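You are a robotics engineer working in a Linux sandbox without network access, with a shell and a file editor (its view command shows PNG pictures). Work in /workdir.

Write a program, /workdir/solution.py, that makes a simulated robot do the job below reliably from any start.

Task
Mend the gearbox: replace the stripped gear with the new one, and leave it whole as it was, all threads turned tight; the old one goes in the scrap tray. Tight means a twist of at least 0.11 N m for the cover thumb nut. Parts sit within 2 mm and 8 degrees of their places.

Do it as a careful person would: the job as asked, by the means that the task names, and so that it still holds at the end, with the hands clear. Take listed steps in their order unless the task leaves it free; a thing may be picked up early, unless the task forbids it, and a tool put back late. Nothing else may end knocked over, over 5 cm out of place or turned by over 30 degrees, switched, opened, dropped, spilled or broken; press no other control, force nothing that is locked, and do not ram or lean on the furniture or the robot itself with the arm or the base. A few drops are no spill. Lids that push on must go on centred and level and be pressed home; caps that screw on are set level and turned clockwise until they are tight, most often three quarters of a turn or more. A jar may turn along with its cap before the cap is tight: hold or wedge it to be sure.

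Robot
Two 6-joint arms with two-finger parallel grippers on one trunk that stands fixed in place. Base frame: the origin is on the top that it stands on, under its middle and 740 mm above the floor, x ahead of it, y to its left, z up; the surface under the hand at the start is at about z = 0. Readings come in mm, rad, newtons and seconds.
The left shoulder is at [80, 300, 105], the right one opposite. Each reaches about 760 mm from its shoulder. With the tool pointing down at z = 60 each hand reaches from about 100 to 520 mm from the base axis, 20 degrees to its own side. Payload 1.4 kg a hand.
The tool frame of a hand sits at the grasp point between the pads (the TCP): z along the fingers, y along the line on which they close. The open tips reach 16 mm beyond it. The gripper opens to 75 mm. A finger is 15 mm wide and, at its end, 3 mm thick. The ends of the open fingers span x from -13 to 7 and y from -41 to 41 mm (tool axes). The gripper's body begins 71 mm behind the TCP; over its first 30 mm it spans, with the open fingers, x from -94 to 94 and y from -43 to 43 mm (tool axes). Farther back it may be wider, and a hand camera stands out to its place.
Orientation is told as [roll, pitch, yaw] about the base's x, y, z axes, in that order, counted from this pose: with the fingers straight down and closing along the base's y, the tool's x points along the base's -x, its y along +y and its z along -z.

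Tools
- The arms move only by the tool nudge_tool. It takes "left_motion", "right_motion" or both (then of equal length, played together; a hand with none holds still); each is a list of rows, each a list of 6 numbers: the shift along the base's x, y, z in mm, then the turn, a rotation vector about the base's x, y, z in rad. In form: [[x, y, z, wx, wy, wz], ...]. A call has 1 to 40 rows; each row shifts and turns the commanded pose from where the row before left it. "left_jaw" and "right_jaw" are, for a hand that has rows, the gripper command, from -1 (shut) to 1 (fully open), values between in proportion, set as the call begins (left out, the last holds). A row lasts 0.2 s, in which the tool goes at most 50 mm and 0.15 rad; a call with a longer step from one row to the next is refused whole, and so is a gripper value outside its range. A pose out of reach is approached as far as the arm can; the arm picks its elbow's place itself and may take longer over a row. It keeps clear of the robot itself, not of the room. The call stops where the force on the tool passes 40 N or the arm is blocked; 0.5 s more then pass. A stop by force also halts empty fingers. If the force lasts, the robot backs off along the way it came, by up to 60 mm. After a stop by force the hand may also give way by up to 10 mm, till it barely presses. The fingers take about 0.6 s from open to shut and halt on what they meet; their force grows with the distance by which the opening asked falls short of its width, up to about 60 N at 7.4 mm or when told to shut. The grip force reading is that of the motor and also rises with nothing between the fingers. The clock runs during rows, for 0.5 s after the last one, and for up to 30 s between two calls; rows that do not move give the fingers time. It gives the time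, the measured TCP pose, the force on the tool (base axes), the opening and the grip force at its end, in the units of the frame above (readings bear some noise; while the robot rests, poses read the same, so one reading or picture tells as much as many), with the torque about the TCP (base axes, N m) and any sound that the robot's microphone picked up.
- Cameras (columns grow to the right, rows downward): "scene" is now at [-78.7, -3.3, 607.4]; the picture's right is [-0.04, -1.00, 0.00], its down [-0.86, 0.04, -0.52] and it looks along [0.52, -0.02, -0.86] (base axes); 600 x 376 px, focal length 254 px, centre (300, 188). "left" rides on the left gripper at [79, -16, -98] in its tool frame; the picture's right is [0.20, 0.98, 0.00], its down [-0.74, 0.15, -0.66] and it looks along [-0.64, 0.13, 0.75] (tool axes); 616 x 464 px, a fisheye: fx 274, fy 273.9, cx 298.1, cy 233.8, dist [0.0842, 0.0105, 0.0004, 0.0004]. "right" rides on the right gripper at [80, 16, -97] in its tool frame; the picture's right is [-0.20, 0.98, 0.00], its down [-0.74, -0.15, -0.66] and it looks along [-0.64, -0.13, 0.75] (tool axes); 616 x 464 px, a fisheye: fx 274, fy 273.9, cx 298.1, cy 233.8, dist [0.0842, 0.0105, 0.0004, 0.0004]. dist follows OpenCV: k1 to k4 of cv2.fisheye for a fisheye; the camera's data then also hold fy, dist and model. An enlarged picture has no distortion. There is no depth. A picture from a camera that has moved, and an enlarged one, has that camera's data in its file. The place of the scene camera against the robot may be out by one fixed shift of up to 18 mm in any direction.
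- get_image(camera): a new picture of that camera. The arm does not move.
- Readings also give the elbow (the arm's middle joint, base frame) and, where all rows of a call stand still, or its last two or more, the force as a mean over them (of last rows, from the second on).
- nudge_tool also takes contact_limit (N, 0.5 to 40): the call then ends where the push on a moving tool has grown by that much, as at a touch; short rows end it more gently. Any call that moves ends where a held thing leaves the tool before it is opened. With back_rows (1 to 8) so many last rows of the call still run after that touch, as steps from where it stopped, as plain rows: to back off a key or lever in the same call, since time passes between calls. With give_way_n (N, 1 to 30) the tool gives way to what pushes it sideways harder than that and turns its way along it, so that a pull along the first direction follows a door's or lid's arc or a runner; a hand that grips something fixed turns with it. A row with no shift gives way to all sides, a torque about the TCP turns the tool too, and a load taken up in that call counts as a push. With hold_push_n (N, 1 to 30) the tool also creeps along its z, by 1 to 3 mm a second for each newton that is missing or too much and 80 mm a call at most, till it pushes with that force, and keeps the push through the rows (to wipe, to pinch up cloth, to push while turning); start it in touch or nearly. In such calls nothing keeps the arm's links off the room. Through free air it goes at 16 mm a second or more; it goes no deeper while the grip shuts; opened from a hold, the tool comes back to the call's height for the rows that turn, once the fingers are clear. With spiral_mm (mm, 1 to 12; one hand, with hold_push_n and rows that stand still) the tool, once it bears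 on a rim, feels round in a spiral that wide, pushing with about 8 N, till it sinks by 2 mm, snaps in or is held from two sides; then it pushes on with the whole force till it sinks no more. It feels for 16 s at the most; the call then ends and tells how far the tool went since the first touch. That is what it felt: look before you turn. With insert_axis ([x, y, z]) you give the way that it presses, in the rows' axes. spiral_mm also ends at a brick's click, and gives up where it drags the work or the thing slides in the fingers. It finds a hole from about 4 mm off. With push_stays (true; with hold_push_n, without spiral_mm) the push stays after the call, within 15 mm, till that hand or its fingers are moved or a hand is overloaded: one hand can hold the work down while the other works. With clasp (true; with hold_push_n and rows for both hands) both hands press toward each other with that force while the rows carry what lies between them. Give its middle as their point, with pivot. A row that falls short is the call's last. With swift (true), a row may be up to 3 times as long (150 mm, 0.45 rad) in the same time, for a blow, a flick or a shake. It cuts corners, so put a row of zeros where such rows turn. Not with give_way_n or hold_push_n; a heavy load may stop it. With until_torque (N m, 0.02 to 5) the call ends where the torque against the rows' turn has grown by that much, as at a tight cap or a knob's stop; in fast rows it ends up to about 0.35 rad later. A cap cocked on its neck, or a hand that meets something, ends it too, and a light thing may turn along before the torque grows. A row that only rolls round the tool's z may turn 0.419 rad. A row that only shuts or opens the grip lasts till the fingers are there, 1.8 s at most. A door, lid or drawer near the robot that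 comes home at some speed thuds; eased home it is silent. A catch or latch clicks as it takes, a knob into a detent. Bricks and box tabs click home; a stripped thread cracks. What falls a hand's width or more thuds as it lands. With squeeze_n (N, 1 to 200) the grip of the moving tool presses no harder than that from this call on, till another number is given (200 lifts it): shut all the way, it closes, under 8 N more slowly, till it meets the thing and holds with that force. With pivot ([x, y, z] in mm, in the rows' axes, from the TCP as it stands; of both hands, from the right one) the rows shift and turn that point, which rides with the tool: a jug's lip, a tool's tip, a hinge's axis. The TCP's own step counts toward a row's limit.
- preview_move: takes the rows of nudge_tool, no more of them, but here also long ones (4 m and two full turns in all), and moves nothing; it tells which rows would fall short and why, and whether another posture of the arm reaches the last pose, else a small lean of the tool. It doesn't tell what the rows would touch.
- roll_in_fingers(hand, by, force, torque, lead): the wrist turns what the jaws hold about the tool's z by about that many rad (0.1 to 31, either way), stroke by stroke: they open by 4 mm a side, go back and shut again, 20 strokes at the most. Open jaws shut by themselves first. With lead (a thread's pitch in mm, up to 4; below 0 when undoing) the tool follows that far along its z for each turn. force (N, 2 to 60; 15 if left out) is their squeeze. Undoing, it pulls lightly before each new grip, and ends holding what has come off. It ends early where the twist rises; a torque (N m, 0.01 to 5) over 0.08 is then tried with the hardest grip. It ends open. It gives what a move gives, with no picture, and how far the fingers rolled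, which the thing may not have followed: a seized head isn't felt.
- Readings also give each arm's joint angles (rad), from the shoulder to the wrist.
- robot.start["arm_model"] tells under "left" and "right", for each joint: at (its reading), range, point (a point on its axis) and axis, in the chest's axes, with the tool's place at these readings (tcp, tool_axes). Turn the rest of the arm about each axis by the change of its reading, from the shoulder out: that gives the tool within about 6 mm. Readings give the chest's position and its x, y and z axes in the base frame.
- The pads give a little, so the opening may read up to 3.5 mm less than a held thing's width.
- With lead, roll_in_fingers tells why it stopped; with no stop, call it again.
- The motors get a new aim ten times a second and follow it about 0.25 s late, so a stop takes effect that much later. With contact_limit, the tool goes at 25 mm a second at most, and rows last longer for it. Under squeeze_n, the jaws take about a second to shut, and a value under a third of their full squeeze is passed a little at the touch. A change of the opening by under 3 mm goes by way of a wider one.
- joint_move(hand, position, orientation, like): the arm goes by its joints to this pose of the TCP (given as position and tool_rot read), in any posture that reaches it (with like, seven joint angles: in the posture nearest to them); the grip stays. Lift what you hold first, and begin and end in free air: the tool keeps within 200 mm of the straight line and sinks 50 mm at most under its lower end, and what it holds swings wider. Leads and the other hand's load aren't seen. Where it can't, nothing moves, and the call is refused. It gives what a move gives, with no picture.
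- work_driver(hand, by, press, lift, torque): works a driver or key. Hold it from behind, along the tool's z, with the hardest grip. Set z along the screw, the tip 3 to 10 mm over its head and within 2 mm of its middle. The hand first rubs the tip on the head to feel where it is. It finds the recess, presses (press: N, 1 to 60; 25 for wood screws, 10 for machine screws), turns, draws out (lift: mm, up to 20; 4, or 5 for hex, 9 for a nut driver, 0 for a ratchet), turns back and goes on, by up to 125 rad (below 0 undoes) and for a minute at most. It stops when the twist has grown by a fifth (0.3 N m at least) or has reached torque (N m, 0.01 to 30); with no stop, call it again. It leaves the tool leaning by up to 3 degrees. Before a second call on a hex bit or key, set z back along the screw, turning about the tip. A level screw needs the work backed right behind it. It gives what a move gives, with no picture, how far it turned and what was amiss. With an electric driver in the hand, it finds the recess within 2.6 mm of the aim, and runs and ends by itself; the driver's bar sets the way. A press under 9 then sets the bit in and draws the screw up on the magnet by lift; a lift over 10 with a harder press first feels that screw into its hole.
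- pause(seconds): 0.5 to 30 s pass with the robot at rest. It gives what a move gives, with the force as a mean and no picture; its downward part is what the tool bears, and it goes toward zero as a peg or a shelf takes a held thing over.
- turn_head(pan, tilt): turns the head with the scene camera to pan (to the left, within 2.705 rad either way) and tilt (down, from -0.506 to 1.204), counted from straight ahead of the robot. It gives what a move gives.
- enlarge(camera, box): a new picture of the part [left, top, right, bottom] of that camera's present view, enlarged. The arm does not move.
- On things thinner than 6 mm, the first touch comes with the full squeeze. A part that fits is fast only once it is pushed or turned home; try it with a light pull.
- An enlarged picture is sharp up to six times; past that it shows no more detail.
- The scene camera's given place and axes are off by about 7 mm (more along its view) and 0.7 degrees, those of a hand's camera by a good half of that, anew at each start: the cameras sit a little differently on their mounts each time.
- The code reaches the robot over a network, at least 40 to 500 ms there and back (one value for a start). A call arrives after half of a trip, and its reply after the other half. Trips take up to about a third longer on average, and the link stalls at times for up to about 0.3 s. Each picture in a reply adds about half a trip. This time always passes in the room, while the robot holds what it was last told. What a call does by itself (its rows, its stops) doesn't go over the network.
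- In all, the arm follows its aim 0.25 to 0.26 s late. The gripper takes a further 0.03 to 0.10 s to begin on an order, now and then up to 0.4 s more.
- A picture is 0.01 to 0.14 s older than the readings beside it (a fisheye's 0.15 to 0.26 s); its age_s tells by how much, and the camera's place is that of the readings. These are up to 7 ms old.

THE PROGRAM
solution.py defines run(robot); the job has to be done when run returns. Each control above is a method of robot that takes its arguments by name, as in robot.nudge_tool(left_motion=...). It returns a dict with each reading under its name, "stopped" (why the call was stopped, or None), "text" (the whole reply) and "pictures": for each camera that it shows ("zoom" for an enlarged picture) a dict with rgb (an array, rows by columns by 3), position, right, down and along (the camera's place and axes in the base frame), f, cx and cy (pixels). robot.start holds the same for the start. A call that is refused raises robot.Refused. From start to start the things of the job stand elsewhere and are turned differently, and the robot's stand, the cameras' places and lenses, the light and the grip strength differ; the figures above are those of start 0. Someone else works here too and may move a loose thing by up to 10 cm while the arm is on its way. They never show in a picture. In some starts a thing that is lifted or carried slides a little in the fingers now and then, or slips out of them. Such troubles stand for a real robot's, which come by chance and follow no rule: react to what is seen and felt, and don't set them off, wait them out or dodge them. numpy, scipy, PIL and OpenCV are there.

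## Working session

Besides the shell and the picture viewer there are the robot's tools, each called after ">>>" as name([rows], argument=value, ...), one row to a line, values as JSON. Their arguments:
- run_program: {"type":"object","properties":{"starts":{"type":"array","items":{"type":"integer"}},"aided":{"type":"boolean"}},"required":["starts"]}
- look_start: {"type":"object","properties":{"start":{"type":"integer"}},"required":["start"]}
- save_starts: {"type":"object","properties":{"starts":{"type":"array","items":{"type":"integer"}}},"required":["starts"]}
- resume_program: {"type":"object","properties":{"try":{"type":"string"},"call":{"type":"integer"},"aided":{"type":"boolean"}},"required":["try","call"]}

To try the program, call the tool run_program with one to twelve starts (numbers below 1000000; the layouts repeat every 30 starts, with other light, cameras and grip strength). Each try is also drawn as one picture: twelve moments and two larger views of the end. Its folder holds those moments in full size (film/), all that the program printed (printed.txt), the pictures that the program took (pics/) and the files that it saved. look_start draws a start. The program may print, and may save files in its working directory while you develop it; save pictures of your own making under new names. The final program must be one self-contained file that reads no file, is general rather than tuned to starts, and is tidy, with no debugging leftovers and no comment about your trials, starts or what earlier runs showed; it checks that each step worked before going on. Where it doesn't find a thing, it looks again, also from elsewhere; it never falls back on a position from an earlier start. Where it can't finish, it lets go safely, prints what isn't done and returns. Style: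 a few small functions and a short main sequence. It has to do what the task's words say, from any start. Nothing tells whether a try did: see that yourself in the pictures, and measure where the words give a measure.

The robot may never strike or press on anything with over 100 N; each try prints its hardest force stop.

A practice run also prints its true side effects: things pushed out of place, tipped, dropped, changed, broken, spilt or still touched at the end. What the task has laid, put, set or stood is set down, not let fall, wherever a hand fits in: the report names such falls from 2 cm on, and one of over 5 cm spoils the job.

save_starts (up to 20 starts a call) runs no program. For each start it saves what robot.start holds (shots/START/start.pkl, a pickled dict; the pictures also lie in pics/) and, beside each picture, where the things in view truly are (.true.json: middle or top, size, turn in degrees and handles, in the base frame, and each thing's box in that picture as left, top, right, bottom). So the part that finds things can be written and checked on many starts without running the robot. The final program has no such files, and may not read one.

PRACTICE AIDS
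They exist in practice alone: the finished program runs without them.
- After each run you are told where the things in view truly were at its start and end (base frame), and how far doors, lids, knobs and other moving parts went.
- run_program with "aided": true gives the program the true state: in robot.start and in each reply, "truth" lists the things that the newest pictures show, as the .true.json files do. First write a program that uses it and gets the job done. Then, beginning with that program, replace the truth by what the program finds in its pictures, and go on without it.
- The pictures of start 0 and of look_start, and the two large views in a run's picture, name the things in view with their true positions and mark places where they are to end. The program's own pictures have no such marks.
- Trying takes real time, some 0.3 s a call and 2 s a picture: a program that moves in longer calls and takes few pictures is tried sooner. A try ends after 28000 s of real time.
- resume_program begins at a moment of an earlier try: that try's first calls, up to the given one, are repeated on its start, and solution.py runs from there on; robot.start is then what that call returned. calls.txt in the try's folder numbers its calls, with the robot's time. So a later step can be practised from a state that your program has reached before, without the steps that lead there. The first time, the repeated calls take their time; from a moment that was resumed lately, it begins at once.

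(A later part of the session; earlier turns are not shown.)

```bash
cd /workdir; cat src/40_arm.py src/50_sight.py
```

```text
# ---------------------------------------------------------------- the arm

JOINTS = [0, 1, 3, 4, 5, 6]
STICK = np.radians([0.25, 0.5, 0.42, 0.35, 0.33, 0.38])     # about how far each joint trails its command
FINE = [1, 3, 4, 5]                             # the shoulder and the wrist
WEIGHT = np.r_[1, 1, 1, LEVER, LEVER, LEVER]
WIDE_VIEW = [150, 20, 450, 290]
ALONG = np.pi / 2                               # the hand's yaw at the gearbox: jaws across it


class Trouble(Exception):
    """A step could not be done."""


class Arm:
    """One arm, moved by true poses of its tool in the gearbox's frame.

    The readings are off by centimetres and degrees, so the arm learns its joints' offsets and the
    gearbox's place from pictures of the gearbox, and its camera's place from its own fingertips.
    """

    def __init__(self, robot, hand):
        self.robot, self.hand = robot, hand
        model, chest = robot.start["arm_model"][hand], np.array(robot.start["chest position"])
        self.zero = np.array(model["at"])[JOINTS]
        self.limits = (np.array(model["range"])[JOINTS] + (0.025, -0.025)).T
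        self.points = np.array(model["point"])[JOINTS] + chest
        self.axes = unit(np.array(model["axis"])[JOINTS])
        self.home = pose(model["tcp"] + chest, Rotation.from_matrix(np.array(model["tool_axes"]).T).as_matrix())
        self.q, self.goal, self.lead, self.stick = self.zero, self.zero, np.zeros(6), STICK
        self.doubt = np.diag([1.0, 0.1]) * STICK[:, None, None] ** 2
        self.load = None                        # the part in the fingers
        self.take(robot.start)
        self.lens = Picture(robot.start["pictures"][hand])
        self.camera, self.camera_fit = inverse(self.read) @ self.lens.read, 0.0
        self.bench, self.offsets, self.rest, self.sightings = np.eye(4), np.zeros(6), np.zeros(6), []
        self.first_bench, self.wall = self.bench, -np.inf

    def chain(self, q):
        """The tool's pose in the base frame at joint angles q, and its Jacobian."""
        T, axes, points = np.eye(4), [], []
        for axis, point, angle in zip(self.axes, self.points, q - self.zero):
            axes.append(T[:3, :3] @ axis)
            points.append(carry(T, point))
            R = turn(axis * angle)
            T = T @ pose(point - R @ point, R)
        T = T @ self.home
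        return T, np.hstack([np.cross(axes, T[:3, 3] - points), axes]).T

    def angles(self, T, q):
        """The joint angles near q that put the tool at T (base frame), and how far they miss it."""
        before = np.inf
        for _ in range(40):
            here, jacobian = self.chain(q)
            miss, jacobian = step_between(here, T) * WEIGHT, jacobian * WEIGHT[:, None]
            if length(miss) < 0.005 or abs(before - length(miss)) < 0.02 * length(miss):
                break
            before = length(miss)
            change = np.linalg.solve(jacobian.T @ jacobian + 10 * np.eye(6), jacobian.T @ miss)
            q = q + change * min(1, 0.4 / np.abs(change).max())
        return q, length(miss)

    def take(self, reply):
        self.reply = reply
        reading = {key: reply[f"{self.hand}_{key}"] for key in ("position", "tool_rot", "joint angles")}
        self.read = pose(reading["position"], Rotation.from_euler("xyz", reading["tool_rot"]).as_matrix() @ DOWN)
        self.q = self.angles(self.read, np.array(reading["joint angles"])[JOINTS])[0]
        self.gap = reply[f"{self.hand}_finger_gap"]
        self.force = np.array(reply.get(f"{self.hand}_mean force", reply[f"{self.hand}_force"]))
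        self.torque = np.array(reply[f"{self.hand}_torque"])

    @property
    def tool(self):
        return inverse(self.bench) @ self.chain(self.q + self.offsets + self.rest)[0]

    @property
    def eye(self):
        return self.tool @ self.camera

    @property
    def carried(self):
        """Where the middle of the held part's underside is."""
        return carry(self.tool, self.load.held[:3, 3])

    @property
    def holds(self):
        return self.gap > self.load.gap - 4

    def in_range(self, q):
        middle = self.limits.mean(0)
        return middle + wrapped(q - middle)

    def aim(self, T):
        """The joint readings at which the tool truly is at T. With a joint at its end, the tool leans instead."""
        slip = self.offsets + self.rest
        q = self.in_range(self.angles(self.bench @ T, self.q + slip)[0] - slip)
        if np.all(np.clip(q, *self.limits) == q):
            return q
        return least_squares(lambda q: step_between(self.chain(q + slip)[0], self.bench @ T) * np.repeat([1, 20], 3),
                             np.clip(q, *self.limits), bounds=self.limits, max_nfev=20).x

    def margin(self, *poses, opening=45):
        """How far (rad) the arm stays from its joints' ends, its own foot and the wall; below zero is out of reach."""
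        slip, margins = self.offsets + self.rest, []
        for T in poses:
            way = (self.bench @ T)[:2, 3] - self.points[0, :2]
            heading = np.arctan2(way[1], way[0])
            q, miss = self.angles(self.bench @ T, np.r_[heading, self.zero[1:]])
            q = self.in_range(q - slip)
            margins += [*(q - self.limits[0]), *(self.limits[1] - q), (length(way) - 125) / 300, 1 - 2 * miss]
            margins.append((carry(T, hand_points(opening))[:, 1].min() - self.wall - 17) / 300)
        return min(margins)

    def sighted(self, tool):
        """Learn from a picture that the tool is at this pose now."""
        self.sightings = [s for s in self.sightings if length(s[0] - self.q) > 0.12][-24:] + [(self.q, tool)]

        def misfit(x):
            bench = self.first_bench @ twist(x[:6])
            misses = [step_between(bench @ T, self.chain(q + x[6:])[0]) / np.repeat([1.0, 0.004], 3) for q, T in self.sightings]
            return np.concatenate(misses + [x / np.r_[25, 25, 4, 0.02, 0.02, 0.1, np.full(6, 0.035)]])

        start = np.r_[np.zeros(6), self.offsets]
        x = least_squares(misfit, start, x_scale=np.r_[WEIGHT[::-1], np.ones(6)], method="lm", max_nfev=40).x
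        self.bench, self.offsets = self.first_bench @ twist(x[:6]), x[6:]
        self.rest = self.angles(self.bench @ tool, self.q + self.offsets)[0] - self.q - self.offsets

    def command(self, way, leads, jaw=None, squeeze=None, pace=30.0, first=0, rest=1, free=True, **options):
        """Move through the joint readings in `way`, the command ahead of each by its lead."""
        start, poses, last = self.q, [self.chain(self.q + self.lead)[0]], self.q
        for q, lead in zip(way, leads):
            pieces = int(abs(q - last)[-1] / 1.5) + 1
            poses += [self.chain(last + (q - last) * (k + 1) / pieces + lead)[0] for k in range(pieces)]
            last = q
        rows = [np.zeros(6)] * first
        for A, B in zip(poses, poses[1:]):
            step = step_between(A, B)
            count = int(max(length(step[:3]) / pace, length(step[3:]) / (0.3 if options.get("swift") else 0.14))) + 1
            rows += [step / count] * count
        rows += [np.zeros(6)] * rest
        if jaw is not None:
            options[f"{self.hand}_jaw"] = float(np.clip(jaw / 37.5 - 1, -1, 1))
        if squeeze is not None:
            options["squeeze_n"] = float(squeeze)
        for row in range(0, len(rows), 40):
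            self.take(self.robot.nudge_tool(**{f"{self.hand}_motion": np.array(rows[row:row + 40]).tolist()}, **options))
            if self.reply["stopped"] or any("out of reach" in key for key in self.reply):
                self.goal, self.lead = self.q, np.zeros(6)
                self.doubt[:, 0, 0] += 4 * STICK ** 2
                break
        else:
            self.goal, self.lead = way[-1], way[-1] + leads[-1] - self.q
            if free:
                self.learn_friction(self.q - start, leads[-1])
        if self.load and not self.holds:
            raise Trouble(f"the {self.load.name} slipped out of the fingers")

    def learn_friction(self, moved, wanted):
        """In free air no joint trails its command by more than its friction, and a moving one by just that.

        A Kalman filter for each joint revises its lead and its friction by this.
        """
        self.doubt += np.diag([1.0, 0.02]) * (0.01 * STICK ** 2 + (0.012 * length(moved)) ** 2)[:, None, None]
        sliding = moved * np.sign(wanted) > 0.002
        sense = np.where(sliding, np.sign(wanted), np.sign(self.lead))
        slope = np.column_stack([np.ones(6), -sense]) * (sliding | (np.abs(self.lead) > self.stick))[:, None]
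        share = np.einsum("jab,jb->ja", self.doubt, slope)
        gain = share / (np.sum(share * slope, 1) + 0.09 * STICK ** 2)[:, None]
        lead, stick = (gain * (sense * self.stick - self.lead)[:, None]).T
        self.lead, self.stick = self.lead + lead, np.clip(self.stick + stick, 0.4 * STICK, 2 * STICK)
        self.doubt -= gain[:, :, None] * share[:, None, :]

    def move(self, *targets, **options):
        """Go through the targets along straight lines, each joint's command ahead by its friction."""
        start = np.where(np.abs(self.goal - self.q) < 0.01, self.goal, self.q)
        way = np.array([start] + [self.aim(T) for T in targets])
        leads = [np.clip(self.q + self.lead - start, -self.stick, self.stick)]
        for needed in np.diff(way, axis=0):
            leads.append(np.clip(leads[-1] + self.stick * needed / 0.001, -self.stick, self.stick))
        self.command(way, [leads[1], *leads[1:]], **options)

    def push(self, goal, least, stuck):
        """Send on the joints that miss their goal by more than `least`, stuck ones harder. Tells which stick."""
        start, needed = self.q, (goal - self.q) * (np.abs(goal - self.q) > least)
        sense = np.sign(needed)
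        ahead = np.clip(sense * self.lead + 0.25 * self.stick * stuck, 0.75 * self.stick, 2 * self.stick)
        if needed.any():
            self.command([start + needed], [np.where(sense, sense * ahead, self.lead)], rest=0)
        return np.abs(self.q - start) < 0.3 * np.abs(needed)

    def settle(self, target, within=0.5, tries=4):
        """Close in on the target by the readings."""
        stuck = False
        for _ in range(tries):
            if length(step_between(self.tool, target) * WEIGHT * (1, 1, 0.6, 0.5, 0.5, 0.3)) < within:
                return
            stuck = self.push(self.aim(target), 0.0006, stuck)

    def creep(self, point, shift, yaw):
        """Shift a point of the tool a little and turn it about the vertical, by the shoulder and the wrist alone."""
        T, jacobian = self.chain(self.q + self.offsets + self.rest)
        slopes = np.vstack([self.bench[:3, :3].T @ (jacobian[:3] + np.cross(jacobian[3:].T, T[:3, :3] @ point).T), jacobian[5]])
        goal, stuck = self.q.copy(), False
        goal[FINE] += np.linalg.solve(slopes[:, FINE], [*shift, yaw])
        for _ in range(3):
            stuck = self.push(np.clip(goal, *self.limits), (1, 0.003, 1, 0.0012, 0.0012, 0.003), stuck)

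    def dip(self, depth):
        """Lower or lift the tool a little by the shoulder alone: that goes straighter than a move of all joints."""
        needed = -depth / self.chain(self.q)[1][2, 1] * np.eye(6)[1]
        lead = np.where(needed, np.sign(needed) * self.stick, self.lead)
        self.command([self.q, self.q + needed], [lead, lead], pace=2.5, free=False)

    def sink(self, target, step=2.0):
        """Go down in steps to the target. Tells whether something held the tool up before."""
        heights = [self.tool[2, 3]]
        for above in np.arange(heights[0] - target[2, 3] - step, -step, -step):
            self.move(shifted(target, above * Z), free=False, rest=0)
            heights.append(self.tool[2, 3])
            stalled = len(heights) > 2 and heights[-3] - heights[-1] < 0.7 * step
            if stalled and heights[-1] - target[2, 3] - above > (step if self.force[2] > 3.5 else 9):
                return True
        return False

    def jaws(self, opening, squeeze=None, rest=4):
        self.command([self.goal], [self.q + self.lead - self.goal], jaw=opening, squeeze=squeeze, rest=rest, free=False)

    def picture(self, box=None):
        """A picture from the hand's camera, enlarged to `box` if one is given."""
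        if box is None:
            return Picture(self.robot.get_image(camera=self.hand)["pictures"][self.hand])
        return Picture(self.robot.enlarge(camera=self.hand, box=[int(v) for v in box])["pictures"]["zoom"])

    def close_up(self, point, radius):
        """An enlarged picture that shows at least `radius` around a point."""
        seen = carry(inverse(self.eye), point)
        half = np.clip(1.2 * radius * self.lens.focal[0] / length(seen), 45, 150)
        middle = np.clip(self.lens.pixel(seen), half, self.lens.size - half)
        return self.picture([*(middle - half), *(middle + half)])

    def calibrate(self, picture):
        """Find the camera's place on the hand from the open fingers."""
        rows, reaches = finger_outline(self.gap), np.array([4, 3, 2, 1.2, 0.8, 0.6, 0.5]) * picture.focal[0] / 130
        fits = [fit_outline(picture, inverse(self.camera) @ pose((x, y, 0)), lambda eye: rows, [4] * 3 + [0.004] * 3, reaches)
                for x in (-5, 0, 5) for y in (-4, 4)]
        tool, share = max(fits, key=lambda fit: fit[1])
        if share > max(self.camera_fit, 0.6):
            self.camera, self.camera_fit = inverse(tool), share
        note('calib', round(share, 2), inverse(tool)[:3, 3]) #dbg


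def grasp(point, yaw=ALONG, lean=0.0, along=PAD):
    """The tool's pose, fingers down but for the lean, that puts the tool's point `along` at `point`."""
    axes = turn(yaw * Z) @ turn(-lean * Y) @ DOWN
    return pose(np.asarray(point, float) - axes @ along, axes)

# ---------------------------------------------------------------- finding things


def blobs(mask, least):
    """Centres and areas of the patches of a mask."""
    count, _, stats, centres = cv2.connectedComponentsWithStats(mask.astype(np.uint8))
    return [(centres[i], stats[i, cv2.CC_STAT_AREA]) for i in range(1, count) if stats[i, cv2.CC_STAT_AREA] >= least]


def largest_patch(mask):
    _, labels, stats, _ = cv2.connectedComponentsWithStats(mask.astype(np.uint8))
    return mask & (labels == np.r_[0, stats[1:, cv2.CC_STAT_AREA]].argmax())


def balance_white(picture):
    """Take the light's tint from the green mat."""
    tint = picture.tint[(picture.tint[..., 0] > 0.1) & (np.abs(picture.tint[..., 1] - 0.1) < 0.3)]
    if len(tint) > 1000:
        Picture.cast = np.median(tint, 0) - (0.26, 0.1)


def on_level(picture, camera, pixel, height):
    """Where the rays through pixels meet the level plane at this height."""
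    rays = picture.ray(pixel) @ camera[:3, :3].T
    return camera[:3, 3] + rays * ((height - camera[2, 3]) / np.minimum(rays[..., 2:], -0.02))


def find_gearbox(picture, camera, hidden=None):
    """Find the closed gearbox by its two nuts. Returns its pose in the camera's frame and the fit's quality."""
    best, spots = (None, 0.0), [on_level(picture, camera, centre, 90) for centre, _ in blobs(picture.coloured("brass"), 12)]
    for a in spots:
        for b in spots:
            span = b - a
            if not 60 < length(span) < 115 or span[1] < 0.7 * length(span):
                continue
            middle = camera[:3, 3] + ((a + b) / 2 - camera[:3, 3]) * 84 / length(span)
            between = picture.pixel(carry(inverse(camera), a + np.outer([0.5, 0.6, 0.7], span) - 8 * Z))
            if picture.sample(between).mean() > 120:
                continue
            for tilt in [(x, y, 0) for x in (-0.07, 0, 0.07) for y in (-0.07, 0, 0.07)]:
                T = inverse(camera) @ pose(middle, turn(Z * np.arctan2(-span[0], span[1])) @ turn(tilt)) @ pose(-91 * Z)
                fit = fit_outline(picture, T, gearbox_outline, [9, 9, 6, 0.08, 0.08, 0.05], (14, 10, 6, 4, 2.5, 2, 1.5), hidden)
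                best = max(best, fit, key=lambda f: f[1])
    return best


def colour_of(part, picture):
    """The pixels that could show this part."""
    if part.colour == "brass":
        return picture.coloured("brass") | picture.coloured("glare")
    return picture.coloured("other") & ~picture.coloured("brass") & ~picture.coloured("red")


def stances(part, point):
    """The poses in which a part could rest, on level ground, with its middle over this point of it."""
    for tilt in np.radians(part.rests):
        for yaw in [0] if part.round and abs(np.sin(tilt)) < 0.1 else np.arange(12) * np.pi / 6:
            axes = turn(yaw * Z) @ turn(tilt * Y)
            body = part.body @ axes.T
            yield pose(np.r_[point[:2] - (body.min(0) + body.max(0))[:2] / 2, point[2] - body[:, 2].min()], axes)


def match(part, picture, camera, guess, spread, hidden):
    """Fit a part that lies near `guess` to a picture. Returns its pose and the misfit."""
    colour = binary_opening(colour_of(part, picture) & ~hidden, np.ones((3, 3)))
    per_mm = picture.focal[0] / length(guess[:3, 3] - camera[:3, 3])
    for reach in (12, 8, 5):
        expected = picture.covered_by(inverse(camera) @ guess, part.hull)
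        mask = colour & picture.covered_by(inverse(camera) @ guess, part.hull, grown=reach * per_mm)
        if min(mask.sum(), (expected & ~hidden).sum()) < 0.2 * expected.sum() + 1:
            return guess, np.inf
        height = carry(guess, part.hull.mean(0))[2]
        here, there = (on_level(picture, camera, np.argwhere(m).mean(0)[::-1], height) for m in (expected & ~hidden, mask))
        guess = shifted(guess, there - here)
    T, misfit = fit_hull(picture, camera, mask, guess, part.hull, spread, hidden)
    if part.mark and tilt_of(T) < 0.3:
        shift, likeness = find_mark(picture, inverse(camera) @ T, part.mark, 5)
        return T @ pose(shift * (likeness > 0.7)), misfit / 2 + max(0.85 - likeness, 0)
    return T, misfit


class Chart:
    """What the hand's camera has seen of the bench, cell by cell."""

    CELL, HALF = 4.0, 100
    cells = CELL * np.stack(np.meshgrid(*[np.arange(-HALF, HALF)] * 2, [0], indexing="ij"), -1)[:, :, 0]

    def __init__(self):
        self.seen, self.free, self.red = np.zeros((3, *self.cells.shape[:2]), bool)

    def index(self, points):
        return tuple(np.clip(np.round(points[..., :2] / self.CELL) + self.HALF, 0, 2 * self.HALF - 1).astype(int).T)

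    def enter(self, picture, camera, hidden, known):
        """Enter a picture; `known` masks parts that are kept track of elsewhere."""
        for layer, mask, height in [(self.seen, ~hidden, 0), (self.free, picture.coloured("mat") | known, 0),
                                    (self.red, picture.coloured("red"), 11)]:
            points = carry(inverse(camera), self.cells + height * Z)
            pixels = picture.pixel(points)
            shown = picture.holds(pixels) & (picture.sample(pixels, hidden) == 0) & (length(points) < 460)
            layer[shown] = picture.sample(pixels, mask)[shown] > 0.5

    def heights(self, covered, parts):
        """How high things may stand: broad ones, such as the leaflet, are taken to rise toward their middle."""
        depth = self.CELL * distance_transform_edt(self.seen & ~self.free & ~binary_fill_holes(self.red))
        heights = np.where(self.free, 0, np.clip(1.4 * depth, 28, 260))
        for half_x, half_y, height in gearbox_blocks(covered):
            heights[np.all(np.abs(self.cells[..., :2]) <= (half_x + 2, half_y + 2), -1)] = height
        for part in parts:
            body = carry(part.place, part.body)
            outline = cv2.convexHull(np.column_stack(self.index(body)[::-1]).astype(np.int32))
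            cv2.fillConvexPoly(heights, outline, body[:, 2].max())
        return heights

    def clearance(self, heights, points):
        """How far the points stay above whatever stands under them."""
        under = heights[self.index(points)]
        return np.where(under > 0, points[:, 2] - under, np.inf).min()

    def edge(self):
        """How far the bench is known to reach to the right; a wall may stand there."""
        return self.cells[0, self.free.sum(0) > 8, 1].min(initial=0)

    def tray(self):
        """The middle of the red tray, or None."""
        depth = self.CELL * distance_transform_edt(binary_fill_holes(self.red))
        middles = self.cells[depth > max(depth.max() - 5, 30)]
        return middles.mean(0) if len(middles) and np.ptp(middles, axis=0).max() < 60 else None
```

```bash
cd /workdir; cat src/60_bench.py
```

```text
# ---------------------------------------------------------------- the work on the bench

CRUISE = 112.0                                  # the height of the fingertips on the way
LEANS = np.radians([-31, -20, -10, 0, 12, 24, 36])      # any farther, and the hand would touch the bench
STATIONS = [(0, 140), (0, -150), (-120, 20), (120, 0), (90, 220), (-110, 190), (-130, -170), (110, -190), (0, -270), (0, 290)]


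class Bench:
    """The arm together with what it knows of the gearbox, the loose parts and the room around them."""

    def __init__(self, robot):
        self.arm, self.chart = Arm(robot, "right"), Chart()
        self.nuts, self.cover, self.output = [thumb_nut(stud) for stud in STUDS], gear_cover(), output_gear()
        self.old, self.new = middle_gear("stripped gear", "other", True), middle_gear("new gear", "brass", False)

    def loose_parts(self, but=None):
        parts = (*self.nuts, self.cover, self.output, self.old, self.new)
        return [part for part in parts if part.place is not None and part is not but]

    def heights(self, but=None):
        return self.chart.heights(self.cover.fitted, self.loose_parts(but))

    def clearance(self, heights, T, opening):
        return self.chart.clearance(heights, carry(T, hand_points(opening)))

    def rise(self):
        """Go straight up to the height for travelling, slowly at first."""
        start = self.arm.tool
        height = max(CRUISE - carry(start, PAD)[2], 10)
        self.arm.move(*[shifted(start, h * Z) for h in (5, 12, 22, 36) if h < height], shifted(start, height * Z))

    def travel(self, target, **options):
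        """Go up, across and down to the target, turning well away from the wall. Tells whether the tool got there."""
        arm = self.arm
        ups = [shifted(T, max(CRUISE - carry(T, PAD)[2], 0) * Z) for T in (arm.tool, target)]
        turning = length(step_between(*ups)[3:])
        if turning < 0.2 and length(carry(arm.tool, PAD)[:2] - carry(target, PAD)[:2]) < 8:
            ups = []
        elif turning > 0.5:
            ups[1:1] = [shifted(T, (arm.wall + 140 - T[1, 3]) * Y) for T in ups if T[1, 3] < arm.wall + 140]
        arm.move(*ups, shifted(target, 4 * Z), target, **options)
        if not arm.reply["stopped"]:
            arm.settle(target, 4, 2)
        return length(arm.tool[:3, 3] - target[:3, 3]) < 8

    def reach(self, target, **options):
        if not self.travel(target, **options):
            raise Trouble("the arm did not get where it was sent")

    def blocks(self):
        return [corners(x, y, 0, z) for x, y, z in gearbox_blocks(self.cover.fitted)]

    def bodies(self, but=None):
        return [carry(part.place, part.body) for part in self.loose_parts(but)]

    def hidden(self, picture, *bodies):
        """The pixels that show the hand, what it holds and these bodies."""
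        arm = self.arm
        mask = finger_mask(picture, inverse(arm.camera), arm.gap)
        if arm.load:
            mask |= picture.covered_by(inverse(arm.camera) @ arm.load.held, arm.load.body, grown=picture.focal[0] / 50)
        return mask | picture.covered_by(inverse(arm.eye), *bodies, grown=picture.focal[0] / 130)

    def all_but(self, part, picture, point):
        """The pixels that show something known other than the part, which is near this point."""
        return self.hidden(picture, *self.bodies(part), *(self.blocks() if point[2] < DECK else []))

    def in_sight(self, heights, point, T):
        """Whether the camera, with the tool at T, has a free view of what lies at a point of the bench."""
        way = np.linspace(point, (T @ self.arm.camera)[:3, 3], 30)[7:]
        return self.chart.clearance(heights, np.vstack([circle(p, 12, DARK, 6)[:, :3] for p in way])) > 0

    # ------------------------------------------------------------ looking

    def find_gearbox(self):
        """Find the gearbox, and from then on work in its frame."""
        arm = self.arm
        arm.robot.nudge_tool(left_motion=[[-30, 15, 12, 0, 0, 0]] * 4)
        arm.move(shifted(arm.tool, 25 * Z), jaw=75)
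        for station in [(290, -270), (290, -180), (210, -250), (350, -330), (220, -100), (250, -380)]:
            for attempt in range(3):
                arm.move(grasp((*station, 128)))
                picture = arm.picture(WIDE_VIEW)
                balance_white(picture)
                arm.calibrate(picture)
                T, share = find_gearbox(picture, arm.eye, self.hidden(picture))
                note('lock', station, round(share, 2), Picture.cast) #dbg
                if share < 0.3:
                    break
                found = arm.eye @ T
                station = found[:2, 3] - (0, 90)
                if attempt and share > 0.5 and arm.camera_fit:
                    arm.first_bench = pose(found[:3, 3] * (1, 1, 0), turn(yaw_of(found) * Z))
                    arm.sighted(inverse(arm.camera @ T))
                    return self.look_round()
        raise Trouble("the gearbox was not found")

    def look_round(self):
        """Chart the bench around the gearbox."""
        self.survey()
        for yaw in (0.3, ALONG):
            self.travel(grasp(CRUISE * Z, yaw))
            self.look()
            self.survey()

    def look(self):
        """Correct the tool's pose by a picture of the gearbox under it."""
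        arm = self.arm
        picture = arm.picture(WIDE_VIEW)
        hidden, best = self.hidden(picture), (None, 0.0)
        for reaches in [(10, 6, 4, 2.5, 2, 1.5), (24, 16, 10, 6, 4, 2.5, 2, 1.5)]:
            fit = fit_outline(picture, inverse(arm.eye), lambda eye: gearbox_outline(eye, self.cover.fitted),
                              np.repeat([0.3, 0.0015], 3) * reaches[0], reaches, hidden)
            best = max(best, fit, key=lambda f: f[1])
            if best[1] > 0.6:
                break
        before = arm.tool #dbg
        if best[1] > 0.4:
            arm.sighted(inverse(arm.camera @ best[0]))
        note('look', round(best[1], 2), deg(step_between(before, arm.tool))) #dbg
        return best[1] > 0.4

    def survey(self, picture=None):
        """Enter the present view in the chart."""
        arm = self.arm
        picture = picture or arm.picture()
        known = picture.covered_by(inverse(arm.eye), *self.bodies(), grown=4)
        self.chart.enter(picture, arm.eye, self.hidden(picture, *self.blocks()), known)
        arm.wall = self.chart.edge()
        return picture

    def viewpoints(self, point):
        """Poses of the tool from which the camera sees a point of the bench at about 45 degrees."""
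        point, heights = np.r_[point[:2], 0], self.heights()
        for lean, yaw in product(np.radians([0, 20]), np.radians([90, 45, 0, 135, -45, 180, -90])):
            T = grasp(point + turn(yaw * Z) @ (-125, 0, CRUISE), yaw, lean)
            blocked = behind_box(point[None], (T @ self.arm.camera)[:3, 3], np.array([-32, -62, 30]), np.array([32, 62, 100]))
            if not blocked[0] and self.clearance(heights, T, 75) > 10 and self.arm.margin(T, opening=75) > 0.01:
                yield T

    def views(self, point, *choice):
        """Go to a choice of the viewpoints of a point, and yield a picture from each."""
        for T in islice(self.viewpoints(point), *choice):
            if self.travel(T, jaw=None if self.arm.load else 75):
                yield self.survey()

    def sweep(self, first):
        """Look at the bench around `first`, then all over it, and then once more from other sides."""
        points = ([] if first is None else [first]) + STATIONS
        for side in (0, 1):
            for point in points:
                yield from self.views(point, side, side + 1)

    def candidates(self, part, picture):
        """The points of the bench at which something of the part's colour and size shows."""
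        eye, hidden, points = self.arm.eye, self.hidden(picture, *self.blocks()), []
        mask = colour_of(part, picture) & ~hidden
        for pixel, area in blobs(cv2.dilate(mask.astype(np.uint8), np.ones((3, 3))), 30):
            point = on_level(picture, eye, pixel, part.hull[:, 2].mean())
            size = np.sqrt(area / np.pi) * length(point - eye[:3, 3]) / picture.focal[0] / part.radius
            around = picture.pixel(carry(inverse(eye), circle(point, 1.5 * part.radius + 8, DARK)[:, :3]))
            on_mat = picture.sample(around, picture.coloured("mat") | picture.coloured("red") | hidden).mean() > 0.55
            taken = any(length(other.place[:2, 3] - point[:2]) < other.radius + 4 and other.colour == part.colour
                        for other in self.loose_parts(part) if other.round)
            if 0.45 < size < 1.7 and on_mat and not taken and length(point - eye[:3, 3]) < 480:
                points.append(point * (1, 1, 0))
        return points

    def identify(self, part, point):
        """Fit the part, in every way that it can lie, to a close-up of a point. Returns its pose and the misfit."""
        picture = self.arm.close_up(point + 7 * Z, part.radius + 20)
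        eye, hidden = self.arm.eye, self.all_but(part, picture, point)
        fits = [match(part, picture, eye, guess, (6, 6, 4, 0.05, 0.05, 0.3), hidden) for guess in stances(part, point)]
        place, misfit = min(fits, key=lambda fit: fit[1]) #dbg
        note('identify', part.name, place[:3, 3], np.degrees(tilt_of(place)).round(), round(misfit, 2), np.sort([f[1] for f in fits])[1:4], truth(self, part)) #dbg
        return min(fits, key=lambda fit: fit[1])

    def inspect(self, part, point):
        """See from the side whether the part lies near this point, and how."""
        for wide in self.views(point, 2):
            for found in [p for p in self.candidates(part, wide) if length((p - point)[:2]) < 30]:
                place, misfit = self.identify(part, found)
                if misfit < 0.45:
                    part.place = place
                    self.survey(wide)
                    return True
        return False

    def on_cover(self, nut):
        """See whether a loose nut lies on the cover."""
        self.reach(grasp(CRUISE * Z), jaw=75)
        self.look()
        fits = [self.identify(nut, np.array([0, y, COVER_TOP])) for y in (-33, -11, 11, 33)]
        for place, misfit in sorted(fits, key=lambda fit: fit[1]):
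            if misfit < 0.6 and all(length(carry(place, 7 * Z)[:2] - other.seat[:2]) > 10 for other in self.nuts if other.fitted):
                nut.place = place
                return True
        return False

    def search(self, part):
        """Search for a part, first near where it was. Tells whether it was found."""
        near = part.seen if part.place is None else part.place[:3, 3]
        part.place, part.seen, tried = None, near, []
        if part in self.nuts and self.cover.fitted and near is not None and near[2] > DECK and self.on_cover(part):
            return True
        if near is not None and self.inspect(part, near):
            return True
        for picture in self.sweep(near):
            points = [p for p in self.candidates(part, picture) if all(length(p - other) > 15 for other in tried)]
            for misfit, point in sorted([(self.identify(part, p)[1], p) for p in points], key=lambda fit: fit[0]):
                if misfit < 1.0:
                    tried.append(point)
                    if self.inspect(part, point):
                        return True
        return False

    def find(self, part):
        if not self.search(part):
            raise Trouble(f"the {part.name} was not found")

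    def sits(self, part):
        """Look whether the part is in its place on the gearbox."""
        arm = self.arm
        self.reach(grasp(part.seat * (1, 1, 0) + CRUISE * Z), jaw=75)
        self.look()
        picture = arm.close_up(part.seat + part.hull.mean(0), 25)
        note('SITS?', part.name, truth(self, part)) #dbg
        if part.colour == "brass":
            place, misfit = match(part, picture, arm.eye, pose(part.seat), (1, 1, 3, 0.02, 0.02, 0.1), self.hidden(picture))
            note('sits', place[:3, 3] - part.seat, misfit) #dbg
            return misfit < 0.7 and length((place[:3, 3] - part.seat) * (1, 1, 0.3)) < 3
        if not part.mark:
            return not self.search(part)
        shift, likeness = find_mark(picture, inverse(arm.eye) @ pose(part.seat), part.mark, 4)
        note('sits', shift, likeness) #dbg
        return likeness > 0.6 and length(shift) < 2

    def gauge(self):
        """Measure where the part sits between the fingers."""
        arm, part = self.arm, self.arm.load
        picture = arm.close_up(carry(arm.tool @ part.held, part.hull.mean(0)), 22) if part.round else arm.picture(WIDE_VIEW)
        seen, hidden = inverse(arm.camera) @ part.held, finger_mask(picture, inverse(arm.camera), arm.gap)
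        before = part.held #dbg
        if not part.round:
            seen, share = fit_outline(picture, seen, cover_outline, (3, 1, 3, 0.05, 0.01, 0.01), (10, 7, 4, 2.5, 1.5, 1.5), hidden)
            part.held = arm.camera @ seen if share > 0.6 else part.held
            likeness = share #dbg
        elif part.mark:
            shift, likeness = find_mark(picture, seen, part.mark, 6)
            part.held = part.held @ pose(shift * (likeness > 0.7))
        else:
            near = picture.covered_by(seen, part.hull, grown=picture.focal[0] / 30)
            mask = largest_patch(binary_opening(picture.coloured(part.colour) & near & ~hidden, np.ones((3, 3))))
            plain, tipped = (fit_hull(picture, arm.camera, mask, part.held, part.hull, (3, 1, 3, 0.005, tilt, 0.001), hidden)
                             for tilt in (0.02, 0.3))
            held, misfit = tipped if tipped[1] < plain[1] - 0.12 else plain
            part.held = held if misfit < 0.8 else part.held
            likeness = misfit #dbg
        note('gauge', part.held[:3, 3], 'by', deg(step_between(before, part.held)), round(likeness, 2), 'at', arm.carried, truth(self, part)) #dbg

    # ------------------------------------------------------------ picking up and setting down

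    def grip_on(self, part, yaw, lean):
        """The tool's pose on a part that lies on the bench, the width there and the height of what is under the tips."""
        if tilt_of(part.place) < 0.4:
            return grasp(carry(part.place, (part.neck + 4) * Z), yaw, lean, PAD - 4 * Z), part.width, part.place[2, 3] + part.ledge
        floor = carry(part.place, part.body)[:, 2].min()
        return grasp(carry(part.place, part.waist[0] * Z), yaw, lean, PAD - 4.5 * Z), part.waist[1], floor

    def choose_grip(self, part):
        """The yaw and lean of the best grip: clear, within reach, and such that the part can be set down upright."""
        axis, heights, choices = part.place[:3, 2], self.heights(part), []
        if not part.round:
            yaws = [yaw_of(part.place) + ALONG]
        elif length(axis[:2]) > 0.4:
            yaws = np.arctan2(axis[1], axis[0]) + np.array([0, np.pi])
        else:
            yaws = np.arange(24) * np.pi / 12
        for yaw, lean in product(yaws, LEANS):
            T, width, _ = self.grip_on(part, yaw, lean)
            askew = abs(righting_lean(inverse(T) @ part.place)) if tilt_of(part.place) > 0.4 else 0.2 * abs(lean)
            cramped = max(6 - self.clearance(heights, T, width + 11), 0)
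            cramped += 2 * (not self.in_sight(heights, part.place[:3, 3], shifted(T, 35 * Z)))
            choices.append((20 * askew + cramped + (lean != 0) + 0.1 * abs(wrapped(yaw - ALONG)), yaw, lean, T))
        best, least = None, np.inf
        for cost, yaw, lean, T in sorted(choices, key=lambda choice: choice[0]):
            margin = self.arm.margin(T, shifted(T, 40 * Z)) if cost < least else 0
            if margin > 0.025 and cost + 15 * max(0.3 - margin, 0) < least:
                best, least = (yaw, lean), cost + 15 * max(0.3 - margin, 0)
                info = margin, self.clearance(heights, T, width + 11) #dbg
        if best is None:
            raise Trouble(f"the {part.name} is out of reach")
        note('grip', round(least, 1), np.degrees(best), np.array(info)) #dbg
        return best

    def close_on(self, part, place, width):
        """Shut the fingers on a part at this place."""
        arm = self.arm
        arm.jaws(0, 20 if part.round else 30, rest=2)
        note('closed', arm.gap, width) #dbg
        if abs(arm.gap - width) > 2.5:
            arm.jaws(width + 11)
            part.place, part.seen = None, place[:3, 3]
            raise Trouble(f"the fingers missed the {part.name}")
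        held = inverse(arm.tool) @ place
        part.held, part.gap, part.place, arm.load = shifted(held, -held[1, 3] * Y), arm.gap, None, part

    def hover(self, part, yaw, lean):
        """Go over a part and correct its place by a close look. Tells whether it is there."""
        arm = self.arm
        T, width, _ = self.grip_on(part, yaw, lean)
        self.reach(shifted(T, (carry(part.place, part.body)[:, 2].max() + 24 - carry(T, PAD)[2]) * Z), jaw=max(width + 11, 45))
        picture = arm.close_up(carry(part.place, part.hull.mean(0)), part.radius + 15)
        hidden = self.all_but(part, picture, part.place[:3, 3])
        place, misfit = match(part, picture, arm.eye, part.place, (5, 5, 1, 0.02, 0.02, 0.1), hidden)
        note('hover', part.name, place[:3, 3], 'by', deg(step_between(part.place, place)), round(misfit, 2), truth(self, part)) #dbg
        if misfit < 0.7:
            part.place = place if tilt_of(place) > 0.4 else pose(place[:3, 3], turn(yaw_of(place) * Z))
        return misfit < 0.7

    def pick(self, part):
        """Take a part from the bench, however it lies. The fingertips feel for its height."""
        arm = self.arm
        if part.place is None:
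            self.find(part)
        for again in (True, True, False):
            yaw, lean = self.choose_grip(part)
            if self.hover(part, yaw, lean):
                break
            if not again:
                raise Trouble(f"the {part.name} was not where it had been seen")
            self.find(part)
        yaw = yaw if part.round else yaw_of(part.place) + ALONG
        eye, (T, width, floor) = arm.eye[:3, 3], self.grip_on(part, yaw, lean)
        touch = shifted(T, (floor - carry(T, hand_points(0))[:, 2].min()) * Z)
        arm.move(shifted(touch, (part.body[:, 2].max() + 8) * Z), jaw=width + 11)
        arm.settle(shifted(touch, (part.body[:, 2].max() + 5) * Z), 1.0, 2)
        arm.move(shifted(touch, 3 * Z), pace=8)
        felt = arm.sink(shifted(touch, -14 * Z))
        higher = arm.tool[2, 3] - touch[2, 3]
        note('touch', felt, round(higher, 2), arm.force) #dbg
        if not felt or higher > 7:
            part.place, part.seen = None, part.place[:3, 3]
            raise Trouble(f"the fingertips did not find the bench beside the {part.name}")
        sight = part.place[:3, 3] - eye
        part.place = shifted(part.place, sight * higher / sight[2])
        T = self.grip_on(part, yaw, lean)[0]
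        arm.move(shifted(T, max(arm.tool[2, 3] + 1 - T[2, 3], 0) * Z))
        self.close_on(part, part.place, width)
        arm.move(shifted(arm.tool, 25 * Z), pace=8)

    def fetch(self, part):
        """Take a part so that it stands upright in the upright hand, setting it down in between if need be."""
        for _ in range(5):
            if self.arm.load is part and abs(righting_lean(part.held)) < 0.15:
                return
            if self.arm.load is part:
                self.park(part)
            self.pick(part)
        raise Trouble(f"the {part.name} could not be stood upright")

    def release_at(self, part, point, yaw):
        """The tool's pose that sets the held part down over a point, as upright as the hand can."""
        T = grasp(point, yaw, np.clip(righting_lean(part.held), LEANS[0], LEANS[-1]), part.held[:3, 3])
        lowest = min(carry(T @ part.held, part.body)[:, 2].min(), carry(T, hand_points(0))[:, 2].min())
        return shifted(T, (point[2] - lowest) * Z)

    def park(self, part):
        """Set the held part down on a free spot near the gearbox; one that will topple needs room for another grip."""
        arm, heights = self.arm, self.heights()
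        room = self.chart.CELL * distance_transform_edt(heights == 0)
        spots = self.chart.cells[::2, ::2][room[::2, ::2] > part.radius + (26 if part.round else 16)]
        spots = sorted(spots, key=lambda spot: length(spot * (1, 0.8, 0) + (15, 10, 0)))[:500]
        topples = not LEANS[0] - 0.2 < righting_lean(part.held) < LEANS[-1] + 0.2
        for sides, yaw, spot in product([(0, np.pi), ()] if topples else [()], np.radians([90, 45, 0, -45, 135]), spots):
            T = self.release_at(part, spot, yaw)
            if (self.clearance(heights, T, part.width + 11) > 8 and self.clearance(heights, T, 45) > 8
                    and all(self.in_sight(heights, spot, grasp(spot + 25 * Z, yaw + side, LEANS[-1])) for side in sides)
                    and arm.margin(T, shifted(T, 60 * Z), grasp(spot + 40 * Z)) > 0.15):
                return self.set_down(part, T)
        raise Trouble(f"there is no room for the {part.name}")

    def set_down(self, part, T):
        """Lower the held part until it stands, and let go."""
        arm = self.arm
        self.reach(shifted(T, 7 * Z))
        felt = arm.sink(shifted(T, -16 * Z), 2.5)
        note('set down', part.name, felt, (arm.tool @ part.held)[:3, 3], arm.force) #dbg
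        place = arm.tool @ part.held
        stands = tilt_of(place) < 0.4 and abs(arm.tool[2, 3] - T[2, 3]) < 6
        part.place, part.seen = pose(place[:3, 3], turn(yaw_of(place) * Z)) if stands else None, place[:3, 3]
        self.let_go()

    def let_go(self):
        """Open the fingers a little and draw them straight up."""
        arm = self.arm
        arm.load = None
        arm.move(arm.tool, jaw=arm.gap + 11, rest=3, free=False)
        self.rise()


def righting_lean(held):
    """The lean of the tool at which a part, held like this, stands upright."""
    return -np.arctan2(held[0, 2], -held[2, 2])
```

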